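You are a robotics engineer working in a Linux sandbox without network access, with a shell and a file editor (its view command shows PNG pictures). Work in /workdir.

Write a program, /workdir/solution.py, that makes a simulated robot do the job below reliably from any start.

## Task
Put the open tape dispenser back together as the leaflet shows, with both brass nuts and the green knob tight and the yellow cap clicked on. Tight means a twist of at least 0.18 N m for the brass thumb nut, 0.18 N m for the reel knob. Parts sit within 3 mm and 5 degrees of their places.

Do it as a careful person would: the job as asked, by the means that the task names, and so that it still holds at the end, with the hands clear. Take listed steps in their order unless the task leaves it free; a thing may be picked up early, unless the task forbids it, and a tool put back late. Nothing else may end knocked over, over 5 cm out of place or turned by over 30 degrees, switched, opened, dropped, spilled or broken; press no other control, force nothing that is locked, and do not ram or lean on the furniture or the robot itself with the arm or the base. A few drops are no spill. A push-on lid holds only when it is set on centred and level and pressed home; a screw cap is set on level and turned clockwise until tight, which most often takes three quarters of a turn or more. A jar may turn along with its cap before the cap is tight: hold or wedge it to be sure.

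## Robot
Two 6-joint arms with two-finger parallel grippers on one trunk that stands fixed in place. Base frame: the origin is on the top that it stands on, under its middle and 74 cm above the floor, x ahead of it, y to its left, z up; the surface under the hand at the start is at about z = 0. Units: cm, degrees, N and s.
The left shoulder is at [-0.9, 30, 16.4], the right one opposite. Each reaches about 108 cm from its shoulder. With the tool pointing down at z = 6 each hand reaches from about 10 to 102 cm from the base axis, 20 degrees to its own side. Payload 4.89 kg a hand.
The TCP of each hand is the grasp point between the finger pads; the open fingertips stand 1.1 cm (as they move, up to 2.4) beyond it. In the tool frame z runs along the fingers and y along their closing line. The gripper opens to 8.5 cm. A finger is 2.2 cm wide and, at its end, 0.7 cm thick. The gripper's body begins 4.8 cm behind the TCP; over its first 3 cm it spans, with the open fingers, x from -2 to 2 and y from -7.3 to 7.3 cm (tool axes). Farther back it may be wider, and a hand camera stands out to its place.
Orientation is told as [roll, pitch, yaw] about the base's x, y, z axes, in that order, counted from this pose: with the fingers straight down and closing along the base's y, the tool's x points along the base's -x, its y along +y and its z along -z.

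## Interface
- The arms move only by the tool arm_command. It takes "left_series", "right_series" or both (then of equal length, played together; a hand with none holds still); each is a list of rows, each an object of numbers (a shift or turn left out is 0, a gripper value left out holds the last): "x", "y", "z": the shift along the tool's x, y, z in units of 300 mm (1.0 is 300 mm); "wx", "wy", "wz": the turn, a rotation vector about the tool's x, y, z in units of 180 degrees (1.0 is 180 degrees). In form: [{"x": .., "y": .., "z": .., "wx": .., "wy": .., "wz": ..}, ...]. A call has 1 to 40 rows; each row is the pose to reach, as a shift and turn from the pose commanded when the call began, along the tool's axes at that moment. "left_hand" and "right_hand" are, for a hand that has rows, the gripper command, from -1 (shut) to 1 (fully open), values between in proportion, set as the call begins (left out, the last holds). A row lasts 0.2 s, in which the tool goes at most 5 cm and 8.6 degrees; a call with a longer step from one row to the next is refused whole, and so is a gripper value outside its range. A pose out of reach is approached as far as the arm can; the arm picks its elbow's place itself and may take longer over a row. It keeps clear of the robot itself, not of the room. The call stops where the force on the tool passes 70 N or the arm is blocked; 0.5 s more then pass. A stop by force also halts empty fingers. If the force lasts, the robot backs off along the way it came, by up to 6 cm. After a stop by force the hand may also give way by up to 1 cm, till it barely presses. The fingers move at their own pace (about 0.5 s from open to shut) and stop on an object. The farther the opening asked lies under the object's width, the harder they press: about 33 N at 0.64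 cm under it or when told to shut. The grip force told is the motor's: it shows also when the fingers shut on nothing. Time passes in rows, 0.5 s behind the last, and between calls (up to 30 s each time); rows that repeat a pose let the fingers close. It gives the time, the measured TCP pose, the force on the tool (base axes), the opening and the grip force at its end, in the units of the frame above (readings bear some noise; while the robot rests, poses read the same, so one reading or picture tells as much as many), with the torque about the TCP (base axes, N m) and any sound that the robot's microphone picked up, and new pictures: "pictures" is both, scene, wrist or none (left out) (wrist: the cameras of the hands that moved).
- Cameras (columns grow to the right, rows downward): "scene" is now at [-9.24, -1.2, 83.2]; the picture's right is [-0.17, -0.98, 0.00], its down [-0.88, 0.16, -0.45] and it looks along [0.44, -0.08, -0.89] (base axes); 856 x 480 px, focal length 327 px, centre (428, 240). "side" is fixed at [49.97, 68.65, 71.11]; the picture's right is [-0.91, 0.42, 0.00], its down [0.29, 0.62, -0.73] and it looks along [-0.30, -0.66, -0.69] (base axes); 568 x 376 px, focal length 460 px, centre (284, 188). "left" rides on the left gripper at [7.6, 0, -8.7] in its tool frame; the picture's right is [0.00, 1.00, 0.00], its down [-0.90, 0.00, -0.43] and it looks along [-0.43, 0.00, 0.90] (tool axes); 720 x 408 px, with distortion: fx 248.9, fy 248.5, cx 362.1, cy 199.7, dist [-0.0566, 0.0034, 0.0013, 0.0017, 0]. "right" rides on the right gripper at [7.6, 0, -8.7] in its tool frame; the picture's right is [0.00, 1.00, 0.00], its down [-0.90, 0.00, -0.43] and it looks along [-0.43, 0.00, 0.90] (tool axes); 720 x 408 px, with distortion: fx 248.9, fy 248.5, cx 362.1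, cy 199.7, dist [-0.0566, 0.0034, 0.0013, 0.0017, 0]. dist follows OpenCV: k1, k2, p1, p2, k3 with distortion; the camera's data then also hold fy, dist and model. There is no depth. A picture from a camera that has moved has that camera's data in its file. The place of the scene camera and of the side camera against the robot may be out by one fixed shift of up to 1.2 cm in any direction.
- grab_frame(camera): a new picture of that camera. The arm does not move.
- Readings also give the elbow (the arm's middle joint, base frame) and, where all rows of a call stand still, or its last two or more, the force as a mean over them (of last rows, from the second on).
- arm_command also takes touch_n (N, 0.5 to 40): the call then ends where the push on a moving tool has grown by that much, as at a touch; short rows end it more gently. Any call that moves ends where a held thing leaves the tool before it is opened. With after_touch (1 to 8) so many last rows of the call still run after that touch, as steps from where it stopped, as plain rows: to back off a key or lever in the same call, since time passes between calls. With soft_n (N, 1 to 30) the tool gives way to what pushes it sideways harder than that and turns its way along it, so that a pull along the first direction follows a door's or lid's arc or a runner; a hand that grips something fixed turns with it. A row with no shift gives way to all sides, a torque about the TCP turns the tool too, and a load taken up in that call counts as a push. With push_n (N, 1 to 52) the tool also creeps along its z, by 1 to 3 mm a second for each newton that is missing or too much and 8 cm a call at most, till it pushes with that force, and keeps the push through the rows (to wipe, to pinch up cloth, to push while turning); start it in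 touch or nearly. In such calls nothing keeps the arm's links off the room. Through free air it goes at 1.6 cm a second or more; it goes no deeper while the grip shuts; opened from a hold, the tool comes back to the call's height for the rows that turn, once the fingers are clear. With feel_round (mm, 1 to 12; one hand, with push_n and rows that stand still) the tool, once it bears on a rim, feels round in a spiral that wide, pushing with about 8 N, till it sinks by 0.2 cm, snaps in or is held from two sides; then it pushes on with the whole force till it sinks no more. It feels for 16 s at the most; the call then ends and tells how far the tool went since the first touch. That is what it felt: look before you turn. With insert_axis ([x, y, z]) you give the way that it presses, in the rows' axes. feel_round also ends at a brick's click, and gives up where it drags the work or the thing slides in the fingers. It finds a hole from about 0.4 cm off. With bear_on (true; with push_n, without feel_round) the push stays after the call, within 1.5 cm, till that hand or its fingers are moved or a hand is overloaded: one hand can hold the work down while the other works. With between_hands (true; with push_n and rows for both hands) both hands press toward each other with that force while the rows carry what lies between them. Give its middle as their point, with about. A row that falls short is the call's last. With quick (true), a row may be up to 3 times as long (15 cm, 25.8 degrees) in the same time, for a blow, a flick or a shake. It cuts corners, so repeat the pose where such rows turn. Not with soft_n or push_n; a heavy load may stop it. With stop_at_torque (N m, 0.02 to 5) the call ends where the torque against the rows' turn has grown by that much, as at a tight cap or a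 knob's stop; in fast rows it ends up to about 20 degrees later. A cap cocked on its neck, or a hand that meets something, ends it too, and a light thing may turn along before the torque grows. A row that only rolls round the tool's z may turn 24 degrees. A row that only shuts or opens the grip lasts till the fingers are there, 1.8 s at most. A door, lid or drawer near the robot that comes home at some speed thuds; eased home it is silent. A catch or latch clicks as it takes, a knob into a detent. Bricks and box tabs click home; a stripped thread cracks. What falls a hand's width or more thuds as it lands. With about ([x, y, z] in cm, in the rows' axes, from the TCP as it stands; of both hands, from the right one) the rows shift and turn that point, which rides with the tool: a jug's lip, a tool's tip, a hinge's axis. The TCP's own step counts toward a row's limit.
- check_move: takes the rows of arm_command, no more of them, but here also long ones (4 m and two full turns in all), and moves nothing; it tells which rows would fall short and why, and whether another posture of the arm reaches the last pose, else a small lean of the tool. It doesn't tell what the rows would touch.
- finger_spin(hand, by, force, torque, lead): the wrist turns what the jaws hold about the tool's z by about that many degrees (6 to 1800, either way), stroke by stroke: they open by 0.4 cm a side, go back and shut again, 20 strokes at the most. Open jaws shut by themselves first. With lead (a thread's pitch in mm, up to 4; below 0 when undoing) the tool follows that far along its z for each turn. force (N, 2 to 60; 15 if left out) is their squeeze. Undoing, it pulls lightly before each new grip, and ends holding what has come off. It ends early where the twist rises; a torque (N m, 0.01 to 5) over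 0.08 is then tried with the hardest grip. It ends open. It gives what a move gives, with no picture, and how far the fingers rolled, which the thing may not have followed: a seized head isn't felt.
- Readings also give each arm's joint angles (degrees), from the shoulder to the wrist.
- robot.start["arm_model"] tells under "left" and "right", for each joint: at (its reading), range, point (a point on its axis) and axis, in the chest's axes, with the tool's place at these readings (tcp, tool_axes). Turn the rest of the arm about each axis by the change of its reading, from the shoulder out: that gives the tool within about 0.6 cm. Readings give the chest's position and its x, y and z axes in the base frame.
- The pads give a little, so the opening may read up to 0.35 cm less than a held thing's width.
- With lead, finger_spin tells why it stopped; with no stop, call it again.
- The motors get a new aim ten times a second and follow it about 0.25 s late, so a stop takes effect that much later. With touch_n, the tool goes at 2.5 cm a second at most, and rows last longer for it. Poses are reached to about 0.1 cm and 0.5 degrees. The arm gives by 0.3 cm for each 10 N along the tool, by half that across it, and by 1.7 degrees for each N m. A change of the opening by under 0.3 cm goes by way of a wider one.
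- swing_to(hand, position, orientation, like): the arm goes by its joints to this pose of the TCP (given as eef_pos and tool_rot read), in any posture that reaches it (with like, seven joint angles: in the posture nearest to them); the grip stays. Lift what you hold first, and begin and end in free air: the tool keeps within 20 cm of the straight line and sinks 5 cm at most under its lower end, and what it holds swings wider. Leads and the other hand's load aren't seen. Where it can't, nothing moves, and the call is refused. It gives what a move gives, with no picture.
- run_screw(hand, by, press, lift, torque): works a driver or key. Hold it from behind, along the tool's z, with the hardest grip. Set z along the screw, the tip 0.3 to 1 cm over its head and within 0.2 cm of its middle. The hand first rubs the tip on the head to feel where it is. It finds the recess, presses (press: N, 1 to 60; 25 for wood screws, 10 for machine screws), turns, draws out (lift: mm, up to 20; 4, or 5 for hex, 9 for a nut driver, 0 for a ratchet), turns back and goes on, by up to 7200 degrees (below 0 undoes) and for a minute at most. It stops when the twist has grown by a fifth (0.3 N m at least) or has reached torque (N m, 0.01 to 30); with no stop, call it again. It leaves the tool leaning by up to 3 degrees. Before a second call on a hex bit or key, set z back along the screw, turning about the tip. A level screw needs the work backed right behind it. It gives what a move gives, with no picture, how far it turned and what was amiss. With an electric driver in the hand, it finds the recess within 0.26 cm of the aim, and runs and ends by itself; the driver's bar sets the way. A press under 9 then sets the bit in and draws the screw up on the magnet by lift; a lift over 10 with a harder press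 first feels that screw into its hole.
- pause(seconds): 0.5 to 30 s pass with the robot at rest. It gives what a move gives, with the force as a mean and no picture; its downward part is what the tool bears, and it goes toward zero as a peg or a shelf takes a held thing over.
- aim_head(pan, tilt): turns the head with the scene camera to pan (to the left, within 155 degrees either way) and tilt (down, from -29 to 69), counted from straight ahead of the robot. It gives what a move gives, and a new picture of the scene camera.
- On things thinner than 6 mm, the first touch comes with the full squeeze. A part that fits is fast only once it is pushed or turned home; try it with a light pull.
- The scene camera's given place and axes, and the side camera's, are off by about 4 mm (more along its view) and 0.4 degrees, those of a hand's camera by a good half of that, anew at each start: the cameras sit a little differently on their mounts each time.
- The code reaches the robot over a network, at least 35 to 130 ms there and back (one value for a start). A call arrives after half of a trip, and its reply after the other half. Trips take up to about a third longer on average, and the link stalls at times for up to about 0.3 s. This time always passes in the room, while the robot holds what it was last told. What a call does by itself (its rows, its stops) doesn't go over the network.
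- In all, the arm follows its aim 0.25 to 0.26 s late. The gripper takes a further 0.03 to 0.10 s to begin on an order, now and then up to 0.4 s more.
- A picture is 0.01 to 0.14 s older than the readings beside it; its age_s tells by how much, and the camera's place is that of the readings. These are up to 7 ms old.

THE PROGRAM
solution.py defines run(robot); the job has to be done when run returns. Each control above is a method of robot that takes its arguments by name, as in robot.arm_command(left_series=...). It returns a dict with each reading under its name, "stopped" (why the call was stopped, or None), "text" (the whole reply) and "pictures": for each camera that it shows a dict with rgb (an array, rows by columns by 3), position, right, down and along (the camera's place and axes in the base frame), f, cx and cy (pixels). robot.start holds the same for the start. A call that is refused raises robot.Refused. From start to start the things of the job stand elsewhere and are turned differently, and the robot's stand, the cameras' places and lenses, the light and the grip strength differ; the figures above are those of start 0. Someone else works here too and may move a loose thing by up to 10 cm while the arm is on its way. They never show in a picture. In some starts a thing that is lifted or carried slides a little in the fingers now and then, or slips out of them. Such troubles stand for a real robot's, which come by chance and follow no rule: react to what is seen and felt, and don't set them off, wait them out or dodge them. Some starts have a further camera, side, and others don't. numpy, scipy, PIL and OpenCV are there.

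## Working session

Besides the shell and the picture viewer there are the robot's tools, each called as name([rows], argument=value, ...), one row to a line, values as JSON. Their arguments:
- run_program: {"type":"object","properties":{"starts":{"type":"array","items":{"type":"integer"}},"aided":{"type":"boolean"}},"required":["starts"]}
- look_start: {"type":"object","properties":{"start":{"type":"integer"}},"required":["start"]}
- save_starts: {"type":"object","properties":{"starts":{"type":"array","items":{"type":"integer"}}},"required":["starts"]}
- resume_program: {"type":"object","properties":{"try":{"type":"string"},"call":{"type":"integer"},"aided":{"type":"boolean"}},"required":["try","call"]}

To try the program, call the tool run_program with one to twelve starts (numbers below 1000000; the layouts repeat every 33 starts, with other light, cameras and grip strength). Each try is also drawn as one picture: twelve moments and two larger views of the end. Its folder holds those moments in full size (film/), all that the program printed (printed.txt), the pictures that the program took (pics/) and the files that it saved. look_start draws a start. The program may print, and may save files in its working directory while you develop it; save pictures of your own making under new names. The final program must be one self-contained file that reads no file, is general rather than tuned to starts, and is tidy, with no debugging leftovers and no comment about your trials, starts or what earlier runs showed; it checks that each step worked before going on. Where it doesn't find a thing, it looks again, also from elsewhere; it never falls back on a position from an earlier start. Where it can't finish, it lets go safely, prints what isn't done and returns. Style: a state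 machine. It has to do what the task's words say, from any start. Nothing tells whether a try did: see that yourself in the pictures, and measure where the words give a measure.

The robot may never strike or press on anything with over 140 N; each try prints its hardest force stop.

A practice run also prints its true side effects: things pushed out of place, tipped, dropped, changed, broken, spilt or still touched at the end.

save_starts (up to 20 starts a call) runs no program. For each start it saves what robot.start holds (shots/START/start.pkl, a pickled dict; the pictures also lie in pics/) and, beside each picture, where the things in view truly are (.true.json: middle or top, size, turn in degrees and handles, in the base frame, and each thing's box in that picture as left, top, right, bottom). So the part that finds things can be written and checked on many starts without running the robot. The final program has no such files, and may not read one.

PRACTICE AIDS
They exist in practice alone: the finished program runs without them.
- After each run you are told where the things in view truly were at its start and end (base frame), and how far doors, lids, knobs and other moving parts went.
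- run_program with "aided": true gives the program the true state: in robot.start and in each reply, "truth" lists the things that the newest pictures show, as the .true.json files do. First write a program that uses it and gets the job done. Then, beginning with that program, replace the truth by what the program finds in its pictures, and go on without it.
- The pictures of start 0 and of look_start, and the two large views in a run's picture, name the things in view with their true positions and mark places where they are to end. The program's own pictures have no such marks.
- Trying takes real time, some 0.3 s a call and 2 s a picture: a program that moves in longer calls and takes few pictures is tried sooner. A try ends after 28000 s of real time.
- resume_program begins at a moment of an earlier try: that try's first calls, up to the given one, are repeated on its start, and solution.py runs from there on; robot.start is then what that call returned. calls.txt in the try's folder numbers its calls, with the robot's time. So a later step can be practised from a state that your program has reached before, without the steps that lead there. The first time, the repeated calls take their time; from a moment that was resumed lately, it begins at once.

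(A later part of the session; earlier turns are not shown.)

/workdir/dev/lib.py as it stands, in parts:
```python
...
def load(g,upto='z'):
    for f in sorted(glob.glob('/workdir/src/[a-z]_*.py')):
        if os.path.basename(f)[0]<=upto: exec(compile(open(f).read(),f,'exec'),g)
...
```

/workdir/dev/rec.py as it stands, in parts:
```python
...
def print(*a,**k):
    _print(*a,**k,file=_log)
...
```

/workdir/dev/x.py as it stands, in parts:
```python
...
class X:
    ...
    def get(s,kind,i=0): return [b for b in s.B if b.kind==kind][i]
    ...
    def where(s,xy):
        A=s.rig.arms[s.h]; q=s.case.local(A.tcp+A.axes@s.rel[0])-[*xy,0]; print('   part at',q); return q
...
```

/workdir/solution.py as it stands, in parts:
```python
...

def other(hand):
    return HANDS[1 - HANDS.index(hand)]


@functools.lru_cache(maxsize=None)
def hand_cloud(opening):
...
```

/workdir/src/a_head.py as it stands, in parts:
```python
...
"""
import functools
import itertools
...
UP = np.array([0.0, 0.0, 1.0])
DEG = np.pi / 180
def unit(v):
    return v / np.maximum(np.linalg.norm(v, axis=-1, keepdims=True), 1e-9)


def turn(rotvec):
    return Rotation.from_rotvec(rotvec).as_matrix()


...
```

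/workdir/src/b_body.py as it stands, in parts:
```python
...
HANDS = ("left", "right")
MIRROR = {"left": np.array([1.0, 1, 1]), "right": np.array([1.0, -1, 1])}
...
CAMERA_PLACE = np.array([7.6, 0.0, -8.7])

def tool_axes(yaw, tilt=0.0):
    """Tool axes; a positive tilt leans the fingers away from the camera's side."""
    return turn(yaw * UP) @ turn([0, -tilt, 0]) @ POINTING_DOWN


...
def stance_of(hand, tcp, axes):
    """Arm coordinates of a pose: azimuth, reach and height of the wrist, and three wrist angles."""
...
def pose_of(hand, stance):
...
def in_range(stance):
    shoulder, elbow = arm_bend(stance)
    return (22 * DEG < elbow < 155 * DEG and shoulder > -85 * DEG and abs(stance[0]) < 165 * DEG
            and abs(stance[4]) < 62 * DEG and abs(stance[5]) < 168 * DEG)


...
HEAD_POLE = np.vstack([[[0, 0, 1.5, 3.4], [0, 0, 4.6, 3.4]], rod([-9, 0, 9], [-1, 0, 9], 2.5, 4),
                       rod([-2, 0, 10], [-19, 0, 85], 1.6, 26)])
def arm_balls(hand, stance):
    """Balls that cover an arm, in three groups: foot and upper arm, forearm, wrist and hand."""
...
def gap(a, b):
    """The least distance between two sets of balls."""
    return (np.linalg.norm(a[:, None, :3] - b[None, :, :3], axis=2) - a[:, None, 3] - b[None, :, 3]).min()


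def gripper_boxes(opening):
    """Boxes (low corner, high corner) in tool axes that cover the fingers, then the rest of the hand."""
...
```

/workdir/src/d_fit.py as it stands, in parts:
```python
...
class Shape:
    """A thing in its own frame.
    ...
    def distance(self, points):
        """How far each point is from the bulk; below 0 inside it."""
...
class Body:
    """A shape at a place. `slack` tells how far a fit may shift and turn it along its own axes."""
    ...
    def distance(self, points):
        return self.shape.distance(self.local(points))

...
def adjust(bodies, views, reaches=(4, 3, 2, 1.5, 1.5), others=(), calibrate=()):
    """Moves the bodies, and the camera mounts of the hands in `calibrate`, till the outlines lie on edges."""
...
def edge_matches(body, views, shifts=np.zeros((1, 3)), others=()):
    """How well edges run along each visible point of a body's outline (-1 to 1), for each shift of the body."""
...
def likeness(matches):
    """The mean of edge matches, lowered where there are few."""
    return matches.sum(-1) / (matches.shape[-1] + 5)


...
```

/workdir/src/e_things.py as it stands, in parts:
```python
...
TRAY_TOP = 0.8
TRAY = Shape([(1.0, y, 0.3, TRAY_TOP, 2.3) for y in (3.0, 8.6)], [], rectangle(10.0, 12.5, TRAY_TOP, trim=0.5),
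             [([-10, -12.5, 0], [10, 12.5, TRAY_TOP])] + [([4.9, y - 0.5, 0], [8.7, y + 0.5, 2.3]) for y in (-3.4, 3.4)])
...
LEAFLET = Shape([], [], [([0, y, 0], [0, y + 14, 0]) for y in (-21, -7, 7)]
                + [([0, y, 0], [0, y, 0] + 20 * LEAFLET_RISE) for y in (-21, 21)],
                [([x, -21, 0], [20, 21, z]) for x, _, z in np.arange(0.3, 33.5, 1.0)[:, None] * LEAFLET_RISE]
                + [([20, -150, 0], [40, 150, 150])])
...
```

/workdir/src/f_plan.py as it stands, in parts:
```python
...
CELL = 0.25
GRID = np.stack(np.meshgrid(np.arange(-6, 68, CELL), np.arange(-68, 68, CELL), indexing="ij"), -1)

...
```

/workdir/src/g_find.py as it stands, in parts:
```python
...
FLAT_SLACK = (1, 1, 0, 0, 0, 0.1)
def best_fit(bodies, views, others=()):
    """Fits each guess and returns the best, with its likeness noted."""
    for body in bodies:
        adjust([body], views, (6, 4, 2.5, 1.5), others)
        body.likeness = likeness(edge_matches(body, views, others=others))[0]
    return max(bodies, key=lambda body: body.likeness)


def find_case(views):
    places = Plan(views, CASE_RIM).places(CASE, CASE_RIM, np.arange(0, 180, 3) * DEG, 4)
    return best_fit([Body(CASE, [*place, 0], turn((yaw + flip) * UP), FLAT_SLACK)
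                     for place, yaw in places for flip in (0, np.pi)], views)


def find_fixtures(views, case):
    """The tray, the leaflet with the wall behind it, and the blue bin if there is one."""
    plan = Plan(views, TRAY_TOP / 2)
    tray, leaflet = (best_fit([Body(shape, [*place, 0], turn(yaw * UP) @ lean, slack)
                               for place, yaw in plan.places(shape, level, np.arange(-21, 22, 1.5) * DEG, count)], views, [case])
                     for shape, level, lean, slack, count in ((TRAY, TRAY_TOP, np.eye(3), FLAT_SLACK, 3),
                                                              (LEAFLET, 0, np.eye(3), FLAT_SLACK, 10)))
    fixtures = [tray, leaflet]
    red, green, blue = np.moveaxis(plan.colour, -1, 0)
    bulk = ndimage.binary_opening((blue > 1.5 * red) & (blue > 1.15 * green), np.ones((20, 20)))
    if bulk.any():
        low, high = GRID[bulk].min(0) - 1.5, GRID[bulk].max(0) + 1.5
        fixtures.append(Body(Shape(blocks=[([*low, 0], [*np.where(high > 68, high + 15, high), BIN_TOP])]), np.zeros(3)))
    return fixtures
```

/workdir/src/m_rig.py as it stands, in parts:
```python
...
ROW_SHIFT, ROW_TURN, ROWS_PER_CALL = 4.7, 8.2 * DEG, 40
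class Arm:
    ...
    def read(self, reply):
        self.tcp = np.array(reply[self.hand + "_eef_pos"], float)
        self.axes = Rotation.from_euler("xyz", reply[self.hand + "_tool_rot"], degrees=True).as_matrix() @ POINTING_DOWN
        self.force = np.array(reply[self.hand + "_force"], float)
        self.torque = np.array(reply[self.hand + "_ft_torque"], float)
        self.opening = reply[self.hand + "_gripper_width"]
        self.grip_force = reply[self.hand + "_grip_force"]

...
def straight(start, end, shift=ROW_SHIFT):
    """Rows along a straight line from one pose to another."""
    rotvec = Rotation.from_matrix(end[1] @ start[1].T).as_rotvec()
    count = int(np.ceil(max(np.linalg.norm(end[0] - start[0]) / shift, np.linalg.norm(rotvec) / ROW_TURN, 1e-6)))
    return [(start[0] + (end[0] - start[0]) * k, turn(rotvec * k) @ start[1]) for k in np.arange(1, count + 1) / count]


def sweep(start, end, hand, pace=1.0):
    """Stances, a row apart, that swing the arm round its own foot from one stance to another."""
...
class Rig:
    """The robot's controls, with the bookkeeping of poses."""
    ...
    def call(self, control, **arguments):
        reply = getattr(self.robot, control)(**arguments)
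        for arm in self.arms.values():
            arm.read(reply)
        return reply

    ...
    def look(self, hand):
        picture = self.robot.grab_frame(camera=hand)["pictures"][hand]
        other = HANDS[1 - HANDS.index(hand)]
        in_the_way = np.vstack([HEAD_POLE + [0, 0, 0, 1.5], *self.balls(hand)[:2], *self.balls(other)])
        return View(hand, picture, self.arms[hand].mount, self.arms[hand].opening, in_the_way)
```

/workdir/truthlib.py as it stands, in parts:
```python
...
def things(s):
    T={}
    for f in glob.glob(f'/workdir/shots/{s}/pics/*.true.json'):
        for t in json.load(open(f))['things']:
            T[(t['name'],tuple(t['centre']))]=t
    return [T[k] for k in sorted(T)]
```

```bash
cd /workdir && df -h . | tail -1; sed -i 's/np.arange(-68, 68, CELL)/np.arange(-70, 76, CELL)/' src/f_plan.py && python3 - <<'E'
p='/workdir/src/g_find.py'; s=open(p).read()
a=s.index('    tray, leaflet = '); b=s.index('    red, green')
s=s[:a]+'''    yaws = np.arange(-21, 22, 1.5) * DEG
    fixtures = [best_fit([Body(shape, [*place, 0], turn(yaw * UP), FLAT_SLACK)
                          for place, yaw in plan.places(shape, level, yaws, count)], views, [case])
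                for shape, level, count in ((TRAY, TRAY_TOP, 3), (LEAFLET, 0, 10))]
'''+s[b:]
s=s.replace("np.ones((20, 20))","np.ones((17, 17))").replace("np.where(high > 68,","np.where(high > GRID[-1, -1],")
open(p,'w').write(s)
E
cat > src/n_motion.py <<'E'


# ---------------------------------------------------------------- finding a way

SURE_GAP = 2.8
TALLEST_THING = 11.4
PARKING = [np.array([azimuth * DEG, 44.0, 42.0, np.pi / 2, 0, 0]) for azimuth in (50, 90, 125, 160)]


class NoWay(Exception):
    """An arm cannot get where it is asked to."""


@functools.lru_cache(maxsize=None)
def hand_cloud(opening):
    """Points, in tool axes, on the faces of the gripper and its camera."""
    points = []
    for low, high in gripper_boxes(opening):
        spacing = 0.4 if high[2] > 0.8 else 1.1
        grid = np.stack(np.meshgrid(*(np.linspace(a, b, int((b - a) / spacing) + 2) for a, b in zip(low, high))), -1)
        points.append(grid[((grid == low) | (grid == high)).any(-1)])
    return np.vstack(points)


def room_distance(points, bodies):
    """The distance of each point from the nearest of these bodies."""
    return np.min([body.distance(points) for body in bodies] + [np.full(len(points), 99.0)], axis=0)


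def robot_gap(hand, stance, other_stance=None):
    """How far an arm stays from itself, the head's pole and the other arm."""
    if not in_range(stance):
        return -9.0
    upper, fore, lower = arm_balls(hand, stance)
    around = [HEAD_POLE] + ([] if other_stance is None else list(arm_balls(other(hand), other_stance)))
    return min(gap(np.vstack([upper[5:], fore, lower]), np.vstack(around)), gap(lower[3:], np.vstack([upper, fore[:8]])),
               gap(lower[:3], upper))


class Mover:
    """Moves the arms through free air: over all loose things, and clear of the robot and the fixtures."""

    def __init__(self, rig, fixtures):
        self.rig, self.fixtures = rig, fixtures
        self.load = {hand: np.zeros((0, 4)) for hand in HANDS}

    def balls(self, hand, stance, opening):
        """Balls that cover the forearm, the hand and its load."""
        tcp, axes = pose_of(hand, stance)
        tips = [[0, side * (opening / 2 + 0.4), z, radius] for side in (1, -1) for z, radius in ((1.2, 1.3), (-2, 2.4))]
        carried = np.vstack([tips, self.load[hand]])
        return np.vstack([*arm_balls(hand, stance)[1:], np.column_stack([tcp + carried[:, :3] @ axes.T, carried[:, 3]])])

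    def air_gap(self, hand, stance, opening):
        balls = self.balls(hand, stance, opening)
        return (np.minimum(room_distance(balls[:, :3], self.fixtures), balls[:, 2] - TALLEST_THING) - balls[:, 3]).min()

    def route(self, hand, goal, opening, other_stance):
        """Stances that lead to the goal, first up, then across and then down; None if there are none."""
        start = self.rig.arms[hand].stance
        robot_need = min(SURE_GAP, robot_gap(hand, start, other_stance), robot_gap(hand, goal, other_stance)) - 0.3
        lowest = [(self.balls(hand, stance, opening) @ [0, 0, 1, -1]).min() for stance in (start, goal)]
        for height, reach, upright in itertools.product(TALLEST_THING + np.array([1.4, 6, 12, 19]), (0, 42, 54), (False, True)):
            first, last = (stance + [0, 0, max(height - z, 0), 0, 0, 0] for stance, z in zip((start, goal), lowest))
            between = [np.array([stance[0], reach or stance[1], stance[2], *((np.pi / 2, 0) if upright else stance[3:5]), stance[5]])
                       for stance in (first, last)]
            corners = [start, first, *between, last, goal]
            legs = [sweep(a, b, hand) if np.abs(a - b).max() > 1e-6 else [] for a, b in zip(corners, corners[1:])]
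            air_need = min(1.2, *(self.air_gap(hand, stance, opening) - 0.1 for stance in (first, last)))
            if (all(self.air_gap(hand, stance, opening) > air_need for stance in sum(legs[1:4], []))
                    and all(robot_gap(hand, stance, other_stance) > robot_need for stance in sum(legs, []))):
                return sum(legs, []) or [goal]
        return None

    def play(self, hand, stances, opening=None, settle=0):
        poses = [pose_of(hand, stance) for stance in stances]
        reply = self.rig.follow({hand: poses + poses[-1:] * settle}, {hand: opening})
        if not reply["complete"]:
            raise NoWay(reply["stopped"] or "out of reach")

    def travel(self, hand, pose, opening=None, onward=(), settle=2):
        """Takes a hand to a pose, first parking the other arm if it is in the way of that or the onward poses."""
        goals, idle = [stance_of(hand, *each) for each in (pose, *onward)], self.rig.arms[other(hand)]
        width = max(self.rig.arms[hand].opening, opening or 0)
        places = [idle.stance] + PARKING
        gaps = [min(SURE_GAP, *(robot_gap(hand, goal, place) for goal in goals)) for place in places]
        for choice in np.argsort(-np.round(gaps, 1), kind="stable"):
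            way = gaps[choice] > 0 and self.route(hand, goals[0], width, places[choice])
            if way and choice > 0:
                retreat = self.route(idle.hand, places[choice], idle.opening, self.rig.arms[hand].stance)
                if not retreat:
                    continue
                self.play(idle.hand, retreat)
            if way:
                return self.play(hand, way, opening, settle)
        raise NoWay("no free way")

    def line(self, hand, pose, opening=None, settle=0, shift=ROW_SHIFT, **options):
        """Moves a hand along a straight line, without any check."""
        poses = straight(self.rig.arms[hand].aim, pose, shift)
        return self.rig.follow({hand: poses + poses[-1:] * settle}, {hand: opening}, **options)

    def draw_in(self):
        """Brings both hands up and back toward their own shoulders, away from whatever stands ahead."""
        paths = {}
        for hand, arm in self.rig.arms.items():
            goal = arm.stance
            goal[1:3] = min(goal[1], 44), max(goal[2], 42)
            paths[hand] = [pose_of(hand, stance) for stance in sweep(arm.stance, goal, hand)]
        self.rig.follow(paths)

    def peek(self, hand, poses, opening=None):
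        """A view from the first of these poses that the hand can reach, or None."""
        for pose in poses:
            stance = stance_of(hand, *pose)
            if robot_gap(hand, stance, PARKING[2]) > SURE_GAP and self.air_gap(hand, stance, opening or 0) > 1:
                with contextlib.suppress(NoWay):
                    self.travel(hand, pose, opening)
                    return self.rig.look(hand)
        return None


def eye_poses(target, distance, yaw, tilt=0.0):
    """Tool poses, at about that yaw, from which the camera has the target above the fingers in its picture."""
    for change in (0, 20, -20, 40, -40, 70, -70):
        axes = tool_axes(yaw + change * DEG, tilt)
        yield target - axes @ (CAMERA_PLACE + distance * unit(np.array([-0.24, 0, 1]))), axes
E
python3 - <<'E'
p='/workdir/src/m_rig.py'; s=open(p).read()
s=s.replace("        other = HANDS[1 - HANDS.index(hand)]\n","").replace("*self.balls(other)]","*self.balls(other(hand))]")
open(p,'w').write(s)
p='/workdir/src/b_body.py'; s=open(p).read()
s=s.replace("def tool_axes(",'''def other(hand):
    return HANDS[1 - HANDS.index(hand)]


def tool_axes(''',1)
open(p,'w').write(s)
p='/workdir/src/a_head.py'; s=open(p).read()
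s=s.replace("import functools","import contextlib\nimport functools")
open(p,'w').write(s)
E
cat > dev/t13.py <<'E'
SURVEY = [(28, 14, 28, -93, -11), (34, 17, 32, -42, -22), (47, 25, 33, 15, -12), (38, 58, 27, 88, -16), (38, 38, 27, 150, -14)]
UNSEEN = Body(Shape(blocks=[([63, -150, 0], [90, 150, 150]), ([54, -35, 0], [63, 40, 26])]), np.zeros(3))
def run(robot):
    rig=Rig(robot); mv=Mover(rig,[UNSEEN]); rig.call('aim_head',pan=0,tilt=60); mv.draw_in(); V=[]
    for h in HANDS:
        m=MIRROR[h][1]
        for x,y,z,yaw,tilt in SURVEY:
            v=mv.peek(h,[(np.array([x,y*m,z]),tool_axes(yaw*m*DEG,tilt*DEG))],0.6)
            if v: V.append(v)
            else: print('SKIP',h,x,y)
    case=find_case(V); mv.fixtures=find_fixtures(V,case); print(case.origin,case.likeness,[(b.origin,getattr(b,'likeness',0)) for b in mv.fixtures])
    for h in HANDS[::-1]:
        m=MIRROR[h][1]; C=[]
        for yaw,tilt in ((165,-15),(75,20),(-15,-15),(-95,10)) if h=='right' else ((-165,-15),(-75,20),(15,-15),(95,10)):
            v=mv.peek(h,eye_poses(case.origin+7*UP,19,yaw*DEG,tilt*DEG),0.6)
            if v: C.append(v)
            else: print('SKIP',h,yaw)
        adjust([case],C,(12,8,5,3,2,1.5,1.5),calibrate=[h]); print('MOUNT',h,rig.arms[h].mount,case.origin,likeness(edge_matches(case,C)))
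E
dev/build.sh dev/rec.py dev/t13.py
cat > dev/fake.py <<'E'
"""kinematic stand-in: checks that routes exist (no pictures)"""
import sys; sys.path[:0]=['/workdir/dev','/workdir']
import lib,pickle,truthlib,time
lib.load(globals(),'n')
class FakeRig(Rig):
    def follow(self,paths,openings=None,**k):
        for h,p in paths.items():
            A=self.arms[h]; A.aim=p[-1]; A.tcp,A.axes=p[-1]
            if openings and openings.get(h) is not None: A.opening=openings[h]
        self.rows=getattr(self,'rows',0)+max(map(len,paths.values()))+3
        return {'complete':True}
    def look(self,h): return 1
class R: pass
def fake(s):
    r=R(); r.start=pickle.load(open(f'/workdir/shots/{s}/start.pkl','rb')); return FakeRig(r)
if __name__=='__main__':
  exec(open('/workdir/dev/t13.py').read())
  for s in range(33):
    t=time.time(); rig=fake(s); mv=Mover(rig,[UNSEEN]); mv.draw_in(); o=[]
    for h in HANDS:
        m=MIRROR[h][1]
        for x,y,z,yaw,tilt in SURVEY: o.append(mv.peek(h,[(np.array([x,y*m,z]),tool_axes(yaw*m*DEG,tilt*DEG))],0.6) or 0)
    c=[t for t in truthlib.things(s) if 'case' in t['name']][0]['centre']; mv.fixtures=[Body(LEAFLET,[45 if s==19 else 53,0,0])]
    for h in HANDS[::-1]:
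        for yaw,tilt in ((165,-15),(75,20),(-15,-15),(-95,10)) if h=='right' else ((-165,-15),(-75,20),(15,-15),(95,10)):
            o.append(mv.peek(h,eye_poses(np.array([*c[:2],7]),19,yaw*DEG,tilt*DEG),0.6) or 0)
    print(s,''.join(map(str,o)),rig.rows//5,round(time.time()-t,1),end=' | ')
E
python3 dev/fake.py
```

```text
/dev/vda        252G  1.9G   80G   3% /
815 solution.py
0 111111111111111111 70 1.2 | 1 111111111111111111 71 1.3 | 2 111111111111111111 70 1.1 | 3 111111111111111111 70 1.2 | 4 111111111111111111 70 1.1 | 5 111111111111111111 70 1.1 | 6 111111111111111111 70 1.1 | 7 111111111111111111 70 1.1 | 8 111111111111111111 70 1.1 | 9 111111111111111111 70 1.1 | 10 111111111111111111 70 1.1 | 11 111111111111111111 70 1.1 | 12 111111111111111111 70 1.5 | 13 111111111111111111 70 1.7 | 14 111111111111111111 70 1.5 | 15 111111111111111111 69 1.3 | 16 111111111111111111 70 1.4 | 17 111111111111111111 72 1.1 | 18 111111111111111111 70 1.4 | 19 111111111111111111 70 1.1 | 20 111111111111111111 70 1.1 | 21 111111111111111111 70 1.1 | 22 111111111111111111 70 1.3 | 23 111111111111111111 70 2.0 | 24 111111111111111111 69 1.2 | 25 111111111111111111 70 1.3 | 26 111111111111111111 70 1.1 | 27 111111111111111111 69 1.3 | 28 111111111111111111 70 1.7 | 29 111111111111111111 71 1.3 | 30 111111111111111111 70 1.2 | 31 111111111111111111 70 1.2 | 32 111111111111111111 71 1.2 | 
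```

run_program(starts=[33,36,42,50,51,54,59,63,38,40,52,44], aided=true)

```text
start 33: the program ran to its end; ended at 90 s after 41 calls; force stops 0; side effects: none; picture: runs/023_start33/film.png
truly, at the start (base frame, cm): open dispenser case middle [34.0, -14.5, 5.6], turned -93.0 degrees; brass bush middle [30.1, 10.6, 1.3], turned -6.0 degrees; pillar sleeve middle [45.8, 30.3, 2.0], turned 55.0 degrees; brass bush middle [15.2, 23.9, 0.5], turned -153.0 degrees; pillar sleeve middle [14.9, 0.2, 2.0], turned 136.0 degrees; ribbed feed roller middle [45.3, 1.8, 1.2], turned 90.0 degrees; rubber pinch roller middle [20.5, -5.8, 1.5], turned -11.0 degrees; bridge bar middle [40.7, 12.0, 2.3], turned 0.0 degrees; guide spool middle [47.5, -6.1, 2.0], turned -128.0 degrees; reel hub middle [15.6, -26.4, 2.3], turned -110.0 degrees; small tape roll middle [50.3, -46.7, 1.0], turned 9.0 degrees; reel flange middle [33.0, -49.1, 0.8], turned -124.0 degrees; brass thumb nut middle [10.5, -9.6, 0.8], turned -176.0 degrees; brass thumb nut middle [12.2, -14.4, 0.8], turned -52.0 degrees; shaft cap middle [40.1, -37.2, 0.7], turned 19.0 degrees; reel knob middle [22.0, -42.9, 0.8], turned -119.0 degrees
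truly, at the end (base frame, cm): open dispenser case middle [34.0, -14.5, 5.6], turned -93.0 degrees; brass bush middle [30.1, 10.6, 1.3], turned -6.0 degrees; pillar sleeve middle [45.8, 30.3, 2.0], turned 55.0 degrees; brass bush middle [15.2, 23.9, 0.5], turned -153.0 degrees; pillar sleeve middle [14.9, 0.2, 2.0], turned 136.0 degrees; ribbed feed roller middle [45.3, 1.8, 1.2], turned 90.0 degrees; rubber pinch roller middle [20.5, -5.8, 1.5], turned -11.0 degrees; bridge bar middle [40.7, 12.0, 2.3], turned 0.0 degrees; guide spool middle [47.5, -6.1, 2.0], turned -128.0 degrees; reel hub middle [15.6, -26.4, 2.3], turned -110.0 degrees; small tape roll middle [50.3, -46.7, 1.0], turned 9.0 degrees; reel flange middle [33.0, -49.1, 0.8], turned -124.0 degrees; brass thumb nut middle [10.5, -9.6, 0.8], turned -176.0 degrees; brass thumb nut middle [12.2, -14.4, 0.8], turned -52.0 degrees; shaft cap middle [40.1, -37.2, 0.7], turned 19.0 degrees; reel knob middle [22.0, -42.9, 0.8], turned -119.0 degrees

start 36: the program ran to its end; ended at 93 s after 41 calls; force stops 0; side effects: none; picture: runs/023_start36/film.png
truly, at the start (base frame, cm): open dispenser case middle [33.6, 4.1, 5.6], turned -91.0 degrees; brass bush middle [44.6, 50.0, 0.5], turned 14.0 degrees; pillar sleeve middle [19.0, 21.9, 2.0], turned -67.0 degrees; brass bush middle [34.6, 27.5, 1.3], turned 179.0 degrees; pillar sleeve middle [29.3, 34.4, 2.8], turned -114.0 degrees; ribbed feed roller middle [30.3, 43.6, 2.3], turned 39.0 degrees; rubber pinch roller middle [36.1, 47.5, 1.2], turned 10.0 degrees; bridge bar middle [40.7, 32.0, 2.3], turned 0.0 degrees; guide spool middle [46.3, 8.9, 2.0], turned -108.0 degrees; reel hub middle [43.5, -17.1, 2.3], turned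 -84.0 degrees; small tape roll middle [41.0, -30.5, 1.0], turned -19.0 degrees; reel flange middle [13.3, -5.3, 0.8], turned -84.0 degrees; brass thumb nut middle [27.1, -13.4, 0.8], turned 140.0 degrees; brass thumb nut middle [24.7, 21.1, 1.6], turned -49.0 degrees; reel knob middle [49.6, 19.5, 0.8], turned -65.0 degrees; dispenser leaflet middle [64.7, 3.7, 13.3], turned -88.0 degrees
truly, at the end (base frame, cm): open dispenser case middle [33.6, 4.1, 5.6], turned -91.0 degrees; pillar sleeve middle [19.0, 21.9, 2.0], turned -67.0 degrees; pillar sleeve middle [29.3, 34.4, 2.8], turned -114.0 degrees; ribbed feed roller middle [30.3, 43.6, 2.3], turned 39.0 degrees; rubber pinch roller middle [36.1, 47.5, 1.2], turned 10.0 degrees; bridge bar middle [40.7, 32.0, 2.3], turned 0.0 degrees; guide spool middle [46.3, 8.9, 2.0], turned -108.0 degrees; reel hub middle [43.5, -17.1, 2.3], turned -84.0 degrees; small tape roll middle [41.0, -30.5, 1.0], turned -19.0 degrees; reel flange middle [13.3, -5.3, 0.8], turned -84.0 degrees; brass thumb nut middle [27.1, -13.4, 0.8], turned 140.0 degrees; brass thumb nut middle [24.7, 21.1, 1.6], turned -49.0 degrees; shaft cap middle [21.7, 8.9, 0.7], turned 50.0 degrees; reel knob middle [49.6, 19.5, 0.8], turned -65.0 degrees; dispenser leaflet middle [64.7, 3.7, 13.3], turned -88.0 degrees

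start 42: the program ran to its end; ended at 90 s after 41 calls; force stops 0; side effects: none; picture: runs/023_start42/film.png
truly, at the start (base frame, cm): open dispenser case middle [25.8, -2.3, 5.6], turned 93.0 degrees; brass bush middle [29.0, 30.6, 1.3], turned -82.0 degrees; pillar sleeve middle [21.9, 33.8, 2.0], turned 159.0 degrees; brass bush middle [44.5, 37.8, 0.8], turned -27.0 degrees; pillar sleeve middle [30.8, 26.7, 2.8], turned 119.0 degrees; ribbed feed roller middle [35.3, 22.2, 2.3], turned 56.0 degrees; rubber pinch roller middle [16.8, 27.6, 1.5], turned 59.0 degrees; bridge bar middle [40.7, 32.0, 2.3], turned 0.0 degrees; guide spool middle [23.4, -36.8, 2.0], turned -47.0 degrees; reel hub middle [44.5, -5.4, 2.3], turned -122.0 degrees; small tape roll middle [39.4, -27.8, 1.0], turned 94.0 degrees; reel flange middle [24.6, -25.1, 0.8], turned -127.0 degrees; brass thumb nut middle [48.3, 16.4, 0.8], turned 144.0 degrees; brass thumb nut middle [29.6, 41.4, 1.6], turned -36.0 degrees; shaft cap middle [57.2, -29.1, 0.7], turned -136.0 degrees; reel knob middle [37.7, 7.3, 0.8], turned 88.0 degrees
truly, at the end (base frame, cm): open dispenser case middle [25.8, -2.3, 5.6], turned 93.0 degrees; brass bush middle [29.0, 30.6, 1.3], turned -82.0 degrees; pillar sleeve middle [21.9, 33.8, 2.0], turned 159.0 degrees; brass bush middle [44.5, 37.8, 0.8], turned -27.0 degrees; pillar sleeve middle [30.8, 26.7, 2.8], turned 119.0 degrees; ribbed feed roller middle [35.3, 22.2, 2.3], turned 56.0 degrees; rubber pinch roller middle [16.8, 27.6, 1.5], turned 59.0 degrees; bridge bar middle [40.7, 32.0, 2.3], turned 0.0 degrees; guide spool middle [23.4, -36.8, 2.0], turned -47.0 degrees; reel hub middle [44.5, -5.4, 2.3], turned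 -122.0 degrees; small tape roll middle [39.4, -27.8, 1.0], turned 94.0 degrees; reel flange middle [24.6, -25.1, 0.8], turned -127.0 degrees; brass thumb nut middle [48.3, 16.4, 0.8], turned 144.0 degrees; brass thumb nut middle [29.6, 41.4, 1.6], turned -36.0 degrees; shaft cap middle [57.2, -29.1, 0.7], turned -136.0 degrees; reel knob middle [37.7, 7.3, 0.8], turned 88.0 degrees

start 50: the program ran to its end; ended at 94 s after 41 calls; force stops 0; side effects: none; picture: runs/023_start50/film.png
truly, at the start (base frame, cm): open dispenser case middle [30.0, 14.8, 5.6], turned 177.0 degrees; brass bush middle [27.3, 54.5, 1.3], turned -88.0 degrees; pillar sleeve middle [21.7, 44.6, 0.7], turned 91.0 degrees; brass bush middle [29.1, 59.7, 0.5], turned 82.0 degrees; pillar sleeve middle [30.8, 26.9, 0.7], turned 4.0 degrees; ribbed feed roller middle [16.3, 28.6, 1.5], turned 14.0 degrees; rubber pinch roller middle [27.9, 34.7, 2.3], turned 6.0 degrees; bridge bar middle [40.7, 42.0, 2.3], turned 0.0 degrees; guide spool middle [22.8, 2.1, 2.0], turned 82.0 degrees; reel hub middle [15.0, -22.8, 2.3], turned 16.0 degrees; small tape roll middle [38.2, -17.4, 1.0], turned 180.0 degrees; reel flange middle [53.8, -17.1, 0.8], turned 175.0 degrees; brass thumb nut middle [44.9, 23.4, 0.8], turned -110.0 degrees; brass thumb nut middle [34.0, 43.4, 1.6], turned 44.0 degrees; shaft cap middle [43.6, 3.3, 0.7], turned 152.0 degrees; reel knob middle [38.7, -4.0, 0.8], turned 98.0 degrees
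truly, at the end (base frame, cm): open dispenser case middle [30.0, 14.8, 5.6], turned 177.0 degrees; brass bush middle [27.3, 54.5, 1.3], turned -88.0 degrees; pillar sleeve middle [21.7, 44.6, 0.7], turned 91.0 degrees; brass bush middle [29.1, 59.7, 0.5], turned 82.0 degrees; pillar sleeve middle [30.8, 26.9, 0.7], turned 4.0 degrees; ribbed feed roller middle [16.3, 28.6, 1.5], turned 14.0 degrees; rubber pinch roller middle [27.9, 34.7, 2.3], turned 6.0 degrees; bridge bar middle [40.7, 42.0, 2.3], turned 0.0 degrees; guide spool middle [22.8, 2.1, 2.0], turned 82.0 degrees; reel hub middle [15.0, -22.8, 2.3], turned 16.0 degrees; small tape roll middle [38.2, -17.4, 1.0], turned 180.0 degrees; reel flange middle [53.8, -17.1, 0.8], turned 175.0 degrees; brass thumb nut middle [44.9, 23.4, 0.8], turned -110.0 degrees; brass thumb nut middle [34.0, 43.4, 1.6], turned 44.0 degrees; shaft cap middle [43.6, 3.3, 0.7], turned 152.0 degrees; reel knob middle [38.7, -4.0, 0.8], turned 98.0 degrees

start 51: the program ran to its end; ended at 90 s after 41 calls; force stops 0; side effects: none; picture: runs/023_start51/film.png
truly, at the start (base frame, cm): open dispenser case middle [32.8, -1.5, 5.6], turned 82.0 degrees; brass bush middle [15.9, 35.0, 0.5], turned 53.0 degrees; pillar sleeve middle [45.1, 27.6, 2.0], turned 18.0 degrees; brass bush middle [48.4, 23.8, 0.5], turned 35.0 degrees; pillar sleeve middle [28.8, 41.5, 0.7], turned -176.0 degrees; ribbed feed roller middle [18.2, 44.4, 1.5], turned -166.0 degrees; rubber pinch roller middle [35.8, 22.2, 2.3], turned 48.0 degrees; bridge bar middle [40.7, 27.0, 2.3], turned 0.0 degrees; guide spool middle [46.9, 8.6, 2.0], turned 4.0 degrees; reel hub middle [36.2, -19.5, 2.3], turned -89.0 degrees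; small tape roll middle [40.2, -32.6, 1.0], turned 106.0 degrees; reel flange middle [25.8, -32.4, 0.8], turned 27.0 degrees; brass thumb nut middle [28.5, 25.2, 1.6], turned 169.0 degrees; brass thumb nut middle [13.5, 25.2, 0.8], turned 43.0 degrees; shaft cap middle [13.1, -9.4, 0.7], turned 178.0 degrees; reel knob middle [16.9, -1.3, 0.8], turned 162.0 degrees
truly, at the end (base frame, cm): open dispenser case middle [32.8, -1.5, 5.6], turned 82.0 degrees; brass bush middle [15.9, 35.0, 0.5], turned 53.0 degrees; pillar sleeve middle [45.1, 27.6, 2.0], turned 18.0 degrees; brass bush middle [48.4, 23.8, 0.5], turned 35.0 degrees; pillar sleeve middle [28.8, 41.5, 0.7], turned -176.0 degrees; ribbed feed roller middle [18.2, 44.4, 1.5], turned -166.0 degrees; rubber pinch roller middle [35.8, 22.2, 2.3], turned 48.0 degrees; bridge bar middle [40.7, 27.0, 2.3], turned 0.0 degrees; guide spool middle [46.9, 8.6, 2.0], turned 4.0 degrees; reel hub middle [36.2, -19.5, 2.3], turned -89.0 degrees; small tape roll middle [40.2, -32.6, 1.0], turned 106.0 degrees; reel flange middle [25.8, -32.4, 0.8], turned 27.0 degrees; brass thumb nut middle [28.5, 25.2, 1.6], turned 169.0 degrees; brass thumb nut middle [13.5, 25.2, 0.8], turned 43.0 degrees; shaft cap middle [13.1, -9.4, 0.7], turned 178.0 degrees; reel knob middle [16.9, -1.3, 0.8], turned 162.0 degrees

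start 54: the program ran to its end; ended at 91 s after 41 calls; force stops 0; side effects: none; picture: runs/023_start54/film.png
truly, at the start (base frame, cm): open dispenser case middle [41.1, -2.8, 5.6], turned 178.0 degrees; brass bush middle [28.3, 17.5, 1.3], turned -170.0 degrees; pillar sleeve middle [24.6, 3.9, 2.0], turned -163.0 degrees; brass bush middle [26.6, -8.4, 0.5], turned -10.0 degrees; pillar sleeve middle [38.5, 37.0, 0.7], turned -167.0 degrees; ribbed feed roller middle [33.5, 41.5, 1.5], turned -72.0 degrees; rubber pinch roller middle [49.7, 11.4, 1.5], turned -111.0 degrees; bridge bar middle [40.7, 22.0, 2.3], turned 0.0 degrees; guide spool middle [20.5, -6.1, 2.0], turned 65.0 degrees; reel hub middle [28.1, -19.6, 2.3], turned -77.0 degrees; small tape roll middle [40.1, -44.2, 1.0], turned -146.0 degrees; reel flange middle [25.0, -38.6, 0.8], turned -102.0 degrees; brass thumb nut middle [16.5, 8.2, 0.8], turned 84.0 degrees; brass thumb nut middle [43.2, 10.7, 1.6], turned 163.0 degrees; shaft cap middle [45.3, -29.3, 0.7], turned -155.0 degrees; reel knob middle [43.7, -21.2, 0.8], turned 14.0 degrees
truly, at the end (base frame, cm): open dispenser case middle [41.1, -2.8, 5.6], turned 178.0 degrees; brass bush middle [28.3, 17.5, 1.3], turned -170.0 degrees; pillar sleeve middle [24.6, 3.9, 2.0], turned -163.0 degrees; brass bush middle [26.6, -8.4, 0.5], turned -10.0 degrees; pillar sleeve middle [38.5, 37.0, 0.7], turned -167.0 degrees; ribbed feed roller middle [33.5, 41.5, 1.5], turned -72.0 degrees; rubber pinch roller middle [49.7, 11.4, 1.5], turned -111.0 degrees; bridge bar middle [40.7, 22.0, 2.3], turned 0.0 degrees; guide spool middle [20.5, -6.1, 2.0], turned 65.0 degrees; reel hub middle [28.1, -19.6, 2.3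], turned -77.0 degrees; small tape roll middle [40.1, -44.2, 1.0], turned -146.0 degrees; reel flange middle [25.0, -38.6, 0.8], turned -102.0 degrees; brass thumb nut middle [16.5, 8.2, 0.8], turned 84.0 degrees; brass thumb nut middle [43.2, 10.7, 1.6], turned 163.0 degrees; shaft cap middle [45.3, -29.3, 0.7], turned -155.0 degrees; reel knob middle [43.7, -21.2, 0.8], turned 14.0 degrees

start 59: the program ran to its end; ended at 92 s after 41 calls; force stops 0; side effects: none; picture: runs/023_start59/film.png
truly, at the start (base frame, cm): open dispenser case middle [32.3, -5.3, 5.6], turned -176.0 degrees; brass bush middle [16.8, 21.7, 0.5], turned -104.0 degrees; pillar sleeve middle [48.4, 0.7, 2.0], turned -94.0 degrees; brass bush middle [39.5, 8.9, 0.8], turned 15.0 degrees; pillar sleeve middle [24.3, 38.0, 2.0], turned -1.0 degrees; ribbed feed roller middle [17.7, 30.6, 1.5], turned 173.0 degrees; rubber pinch roller middle [39.2, 42.9, 1.5], turned -43.0 degrees; bridge bar middle [40.7, 22.0, 2.3], turned 0.0 degrees; guide spool middle [18.1, -9.3, 2.0], turned -96.0 degrees; reel hub middle [24.9, -27.2, 2.3], turned 103.0 degrees; small tape roll middle [56.4, -39.1, 1.0], turned 89.0 degrees; reel flange middle [21.0, -41.4, 0.8], turned 23.0 degrees; brass thumb nut middle [32.4, 11.0, 1.6], turned 144.0 degrees; brass thumb nut middle [38.2, 31.7, 1.6], turned -93.0 degrees; shaft cap middle [35.1, -17.7, 0.7], turned 3.0 degrees; reel knob middle [44.3, -47.0, 0.8], turned 52.0 degrees
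truly, at the end (base frame, cm): open dispenser case middle [32.3, -5.3, 5.6], turned -176.0 degrees; brass bush middle [16.8, 21.7, 0.5], turned -104.0 degrees; pillar sleeve middle [48.4, 0.7, 2.0], turned -94.0 degrees; brass bush middle [39.5, 8.9, 0.8], turned 15.0 degrees; pillar sleeve middle [24.3, 38.0, 2.0], turned -1.0 degrees; ribbed feed roller middle [17.7, 30.6, 1.5], turned 173.0 degrees; rubber pinch roller middle [39.2, 42.9, 1.5], turned -43.0 degrees; bridge bar middle [40.7, 22.0, 2.3], turned 0.0 degrees; guide spool middle [18.1, -9.3, 2.0], turned -96.0 degrees; reel hub middle [24.9, -27.2, 2.3], turned 103.0 degrees; small tape roll middle [56.4, -39.1, 1.0], turned 89.0 degrees; reel flange middle [21.0, -41.4, 0.8], turned 23.0 degrees; brass thumb nut middle [32.4, 11.0, 1.6], turned 144.0 degrees; brass thumb nut middle [38.2, 31.7, 1.6], turned -93.0 degrees; shaft cap middle [35.1, -17.7, 0.7], turned 3.0 degrees; reel knob middle [44.3, -47.0, 0.8], turned 52.0 degrees

start 63: the program ran to its end; ended at 92 s after 41 calls; force stops 0; side effects: none; picture: runs/023_start63/film.png
truly, at the start (base frame, cm): open dispenser case middle [35.9, -3.6, 5.6], turned -85.0 degrees; brass bush middle [22.6, -8.1, 0.5], turned -145.0 degrees; pillar sleeve middle [48.4, 18.2, 2.0], turned 111.0 degrees; brass bush middle [44.4, 17.4, 0.9], turned -52.0 degrees; pillar sleeve middle [48.5, -1.4, 2.0], turned 32.0 degrees; rubber pinch roller middle [13.4, 4.4, 1.5], turned -57.0 degrees; bridge bar middle [40.7, 22.0, 2.3], turned 0.0 degrees; guide spool middle [33.5, -24.6, 2.0], turned -148.0 degrees; reel hub middle [13.3, -6.9, 2.3], turned 26.0 degrees; small tape roll middle [44.6, -45.3, 1.0], turned 158.0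 degrees; reel flange middle [17.6, -31.1, 0.8], turned -36.0 degrees; brass thumb nut middle [49.2, 29.1, 0.8], turned -108.0 degrees; brass thumb nut middle [27.5, 38.3, 0.8], turned -23.0 degrees; shaft cap middle [50.3, -27.3, 0.7], turned 157.0 degrees; reel knob middle [42.3, -28.1, 0.8], turned -4.0 degrees; dispenser leaflet middle [64.3, -9.2, 13.3], turned -92.0 degrees
truly, at the end (base frame, cm): open dispenser case middle [35.9, -3.6, 5.6], turned -85.0 degrees; brass bush middle [22.6, -8.1, 0.5], turned -145.0 degrees; pillar sleeve middle [48.4, 18.2, 2.0], turned 111.0 degrees; brass bush middle [44.4, 17.4, 0.9], turned -52.0 degrees; pillar sleeve middle [48.5, -1.4, 2.0], turned 32.0 degrees; ribbed feed roller middle [11.5, 31.3, 1.5], turned -112.0 degrees; rubber pinch roller middle [13.4, 4.4, 1.5], turned -57.0 degrees; bridge bar middle [40.7, 22.0, 2.3], turned 0.0 degrees; guide spool middle [33.5, -24.6, 2.0], turned -148.0 degrees; reel hub middle [13.3, -6.9, 2.3], turned 26.0 degrees; small tape roll middle [44.6, -45.3, 1.0], turned 158.0 degrees; reel flange middle [17.6, -31.1, 0.8], turned -36.0 degrees; brass thumb nut middle [49.2, 29.1, 0.8], turned -108.0 degrees; brass thumb nut middle [27.5, 38.3, 0.8], turned -23.0 degrees; shaft cap middle [50.3, -27.3, 0.7], turned 157.0 degrees; reel knob middle [42.3, -28.1, 0.8], turned -4.0 degrees

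start 38: the program ran to its end; ended at 89 s after 41 calls; force stops 0; side effects: none; picture: runs/023_start38/film.png
truly, at the start (base frame, cm): open dispenser case middle [20.5, 0.0, 5.6], turned -178.0 degrees; pillar sleeve middle [34.3, 7.7, 2.0], turned 13.0 degrees; brass bush middle [51.2, 21.9, 0.5], turned -56.0 degrees; pillar sleeve middle [48.4, 30.4, 2.0], turned 44.0 degrees; ribbed feed roller middle [17.7, 45.1, 1.5], turned -9.0 degrees; rubber pinch roller middle [25.9, 41.3, 2.3], turned -75.0 degrees; bridge bar middle [40.7, 32.0, 2.3], turned 0.0 degrees; guide spool middle [33.7, 11.9, 2.0], turned 170.0 degrees; reel hub middle [46.2, -5.4, 2.3], turned -87.0 degrees; small tape roll middle [45.2, -23.3, 1.0], turned -93.0 degrees; reel flange middle [16.4, -25.5, 0.8], turned -169.0 degrees; brass thumb nut middle [11.0, 23.3, 0.8], turned -19.0 degrees; brass thumb nut middle [45.1, 16.5, 0.8], turned -17.0 degrees; shaft cap middle [46.4, 10.8, 0.7], turned 71.0 degrees; reel knob middle [34.9, -12.3, 0.8], turned -95.0 degrees; dispenser leaflet middle [64.2, 5.0, 13.3], turned -90.0 degrees
truly, at the end (base frame, cm): open dispenser case middle [20.5, 0.0, 5.6], turned -178.0 degrees; brass bush middle [11.8, 28.4, 0.5], turned -84.0 degrees; pillar sleeve middle [34.3, 7.7, 2.0], turned 13.0 degrees; brass bush middle [51.2, 21.9, 0.5], turned -56.0 degrees; pillar sleeve middle [48.4, 30.4, 2.0], turned 44.0 degrees; ribbed feed roller middle [17.7, 45.1, 1.5], turned -9.0 degrees; rubber pinch roller middle [25.9, 41.3, 2.3], turned -75.0 degrees; bridge bar middle [40.7, 32.0, 2.3], turned 0.0 degrees; guide spool middle [33.7, 11.9, 2.0], turned 170.0 degrees; reel hub middle [46.2, -5.4, 2.3], turned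 -87.0 degrees; small tape roll middle [45.2, -23.3, 1.0], turned -93.0 degrees; reel flange middle [16.4, -25.5, 0.8], turned -169.0 degrees; brass thumb nut middle [11.0, 23.3, 0.8], turned -19.0 degrees; brass thumb nut middle [45.1, 16.5, 0.8], turned -17.0 degrees; shaft cap middle [46.4, 10.8, 0.7], turned 71.0 degrees; reel knob middle [34.9, -12.3, 0.8], turned -95.0 degrees

start 40: the program ran to its end; ended at 92 s after 41 calls; force stops 0; side effects: none; picture: runs/023_start40/film.png
truly, at the start (base frame, cm): open dispenser case middle [20.2, -12.9, 5.6], turned -179.0 degrees; brass bush middle [34.9, 13.8, 1.3], turned -79.0 degrees; pillar sleeve middle [48.8, 11.3, 2.0], turned -11.0 degrees; brass bush middle [50.1, 5.2, 0.5], turned 111.0 degrees; pillar sleeve middle [13.8, 12.7, 2.0], turned -159.0 degrees; ribbed feed roller middle [29.8, 20.7, 2.3], turned 90.0 degrees; rubber pinch roller middle [5.7, 7.6, 1.5], turned 108.0 degrees; bridge bar middle [40.7, 17.0, 2.3], turned 0.0 degrees; guide spool middle [39.2, -14.5, 2.0], turned -83.0 degrees; reel hub middle [35.7, -28.7, 2.3], turned -95.0 degrees; small tape roll middle [41.6, -44.6, 1.0], turned 49.0 degrees; reel flange middle [22.5, -36.2, 0.8], turned -87.0 degrees; brass thumb nut middle [18.6, 33.0, 0.8], turned -91.0 degrees; brass thumb nut middle [12.7, 5.1, 0.8], turned -158.0 degrees; shaft cap middle [19.6, -51.2, 0.7], turned -130.0 degrees; reel knob middle [24.6, -45.1, 0.8], turned 69.0 degrees
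truly, at the end (base frame, cm): open dispenser case middle [20.2, -12.9, 5.6], turned -179.0 degrees; brass bush middle [34.9, 13.8, 1.3], turned -79.0 degrees; pillar sleeve middle [48.8, 11.3, 2.0], turned -11.0 degrees; brass bush middle [50.1, 5.2, 0.5], turned 111.0 degrees; pillar sleeve middle [13.8, 12.7, 2.0], turned -159.0 degrees; ribbed feed roller middle [29.8, 20.7, 2.3], turned 90.0 degrees; rubber pinch roller middle [5.7, 7.6, 1.5], turned 108.0 degrees; bridge bar middle [40.7, 17.0, 2.3], turned 0.0 degrees; guide spool middle [39.2, -14.5, 2.0], turned -83.0 degrees; reel hub middle [35.7, -28.7, 2.3], turned -95.0 degrees; small tape roll middle [41.6, -44.6, 1.0], turned 49.0 degrees; reel flange middle [22.5, -36.2, 0.8], turned -87.0 degrees; brass thumb nut middle [18.6, 33.0, 0.8], turned -91.0 degrees; brass thumb nut middle [12.7, 5.1, 0.8], turned -158.0 degrees; shaft cap middle [19.6, -51.2, 0.7], turned -130.0 degrees; reel knob middle [24.6, -45.1, 0.8], turned 69.0 degrees

start 52: the program ran to its end; ended at 94 s after 41 calls; force stops 0; side effects: none; picture: runs/023_start52/film.png
truly, at the start (base frame, cm): open dispenser case middle [23.4, 1.1, 5.6], turned -88.0 degrees; brass bush middle [22.2, 31.2, 1.3], turned -89.0 degrees; pillar sleeve middle [40.8, 24.8, 2.0], turned 132.0 degrees; brass bush middle [38.4, 20.1, 0.5], turned 137.0 degrees; pillar sleeve middle [36.3, 14.1, 2.0], turned -19.0 degrees; ribbed feed roller middle [36.0, 47.0, 1.5], turned -62.0 degrees; rubber pinch roller middle [20.0, 23.6, 2.3], turned -64.0 degrees; bridge bar middle [30.7, 32.0, 2.3], turned 0.0 degrees; guide spool middle [14.2, -15.6, 2.0], turned 103.0 degrees; reel hub middle [24.1, -24.1, 2.3],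 turned 6.0 degrees; small tape roll middle [26.9, -38.0, 1.0], turned -151.0 degrees; reel flange middle [3.6, -12.3, 0.8], turned -14.0 degrees; brass thumb nut middle [36.1, -3.2, 0.8], turned -118.0 degrees; brass thumb nut middle [38.8, 8.4, 0.8], turned -80.0 degrees; shaft cap middle [10.9, -30.0, 0.7], turned -18.0 degrees; reel knob middle [7.0, 10.9, 0.8], turned -171.0 degrees
truly, at the end (base frame, cm): open dispenser case middle [23.4, 1.1, 5.6], turned -88.0 degrees; brass bush middle [22.2, 31.2, 1.3], turned -89.0 degrees; pillar sleeve middle [40.8, 24.8, 2.0], turned 132.0 degrees; brass bush middle [38.4, 20.1, 0.5], turned 137.0 degrees; pillar sleeve middle [36.3, 14.1, 2.0], turned -19.0 degrees; ribbed feed roller middle [36.0, 47.0, 1.5], turned -62.0 degrees; rubber pinch roller middle [20.0, 23.6, 2.3], turned -64.0 degrees; bridge bar middle [30.7, 32.0, 2.3], turned 0.0 degrees; guide spool middle [14.2, -15.6, 2.0], turned 103.0 degrees; reel hub middle [24.1, -24.1, 2.3], turned 6.0 degrees; small tape roll middle [26.9, -38.0, 1.0], turned -151.0 degrees; reel flange middle [3.6, -12.3, 0.8], turned -14.0 degrees; brass thumb nut middle [36.1, -3.2, 0.8], turned -118.0 degrees; brass thumb nut middle [38.8, 8.4, 0.8], turned -80.0 degrees; shaft cap middle [10.9, -30.0, 0.7], turned -18.0 degrees; reel knob middle [7.0, 10.9, 0.8], turned -171.0 degrees

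start 44: the program ran to its end; ended at 93 s after 41 calls; force stops 0; side effects: none; picture: runs/023_start44/film.png
truly, at the start (base frame, cm): open dispenser case middle [34.0, 5.0, 5.6], turned 34.0 degrees; brass bush middle [46.9, 20.8, 0.5], turned -3.0 degrees; pillar sleeve middle [42.5, 49.5, 2.0], turned 178.0 degrees; brass bush middle [46.6, 26.5, 0.5], turned 27.0 degrees; pillar sleeve middle [32.9, 26.1, 2.8], turned -24.0 degrees; ribbed feed roller middle [52.5, 26.2, 1.5], turned -175.0 degrees; rubber pinch roller middle [17.3, 17.0, 1.5], turned 150.0 degrees; bridge bar middle [40.5, 32.0, 2.3], turned 1.0 degrees; guide spool middle [24.5, -11.1, 2.0], turned -134.0 degrees; reel hub middle [33.9, -16.1, 2.3], turned 13.0 degrees; small tape roll middle [33.8, -31.0, 1.0], turned 91.0 degrees; reel flange middle [10.1, -23.2, 0.8], turned -73.0 degrees; brass thumb nut middle [10.3, 22.9, 0.8], turned 125.0 degrees; brass thumb nut middle [23.4, 49.0, 0.8], turned -156.0 degrees; shaft cap middle [42.2, -38.3, 0.7], turned -152.0 degrees; reel knob middle [46.4, -26.6, 0.8], turned -97.0 degrees
truly, at the end (base frame, cm): open dispenser case middle [34.0, 5.0, 5.6], turned 34.0 degrees; brass bush middle [46.9, 20.8, 0.5], turned -3.0 degrees; pillar sleeve middle [42.5, 49.5, 2.0], turned 178.0 degrees; brass bush middle [46.6, 26.5, 0.5], turned 27.0 degrees; pillar sleeve middle [32.9, 26.1, 2.8], turned -24.0 degrees; ribbed feed roller middle [52.5, 26.2, 1.5], turned -175.0 degrees; rubber pinch roller middle [17.3, 17.0, 1.5], turned 150.0 degrees; bridge bar middle [40.5, 32.0, 2.3], turned 1.0 degrees; guide spool middle [24.5, -11.1, 2.0], turned -134.0 degrees; reel hub middle [33.9, -16.1, 2.3], turned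 13.0 degrees; small tape roll middle [33.8, -31.0, 1.0], turned 91.0 degrees; reel flange middle [10.1, -23.2, 0.8], turned -73.0 degrees; brass thumb nut middle [10.3, 22.9, 0.8], turned 125.0 degrees; brass thumb nut middle [23.4, 49.0, 0.8], turned -156.0 degrees; shaft cap middle [42.2, -38.3, 0.7], turned -152.0 degrees; reel knob middle [46.4, -26.6, 0.8], turned -97.0 degrees
```

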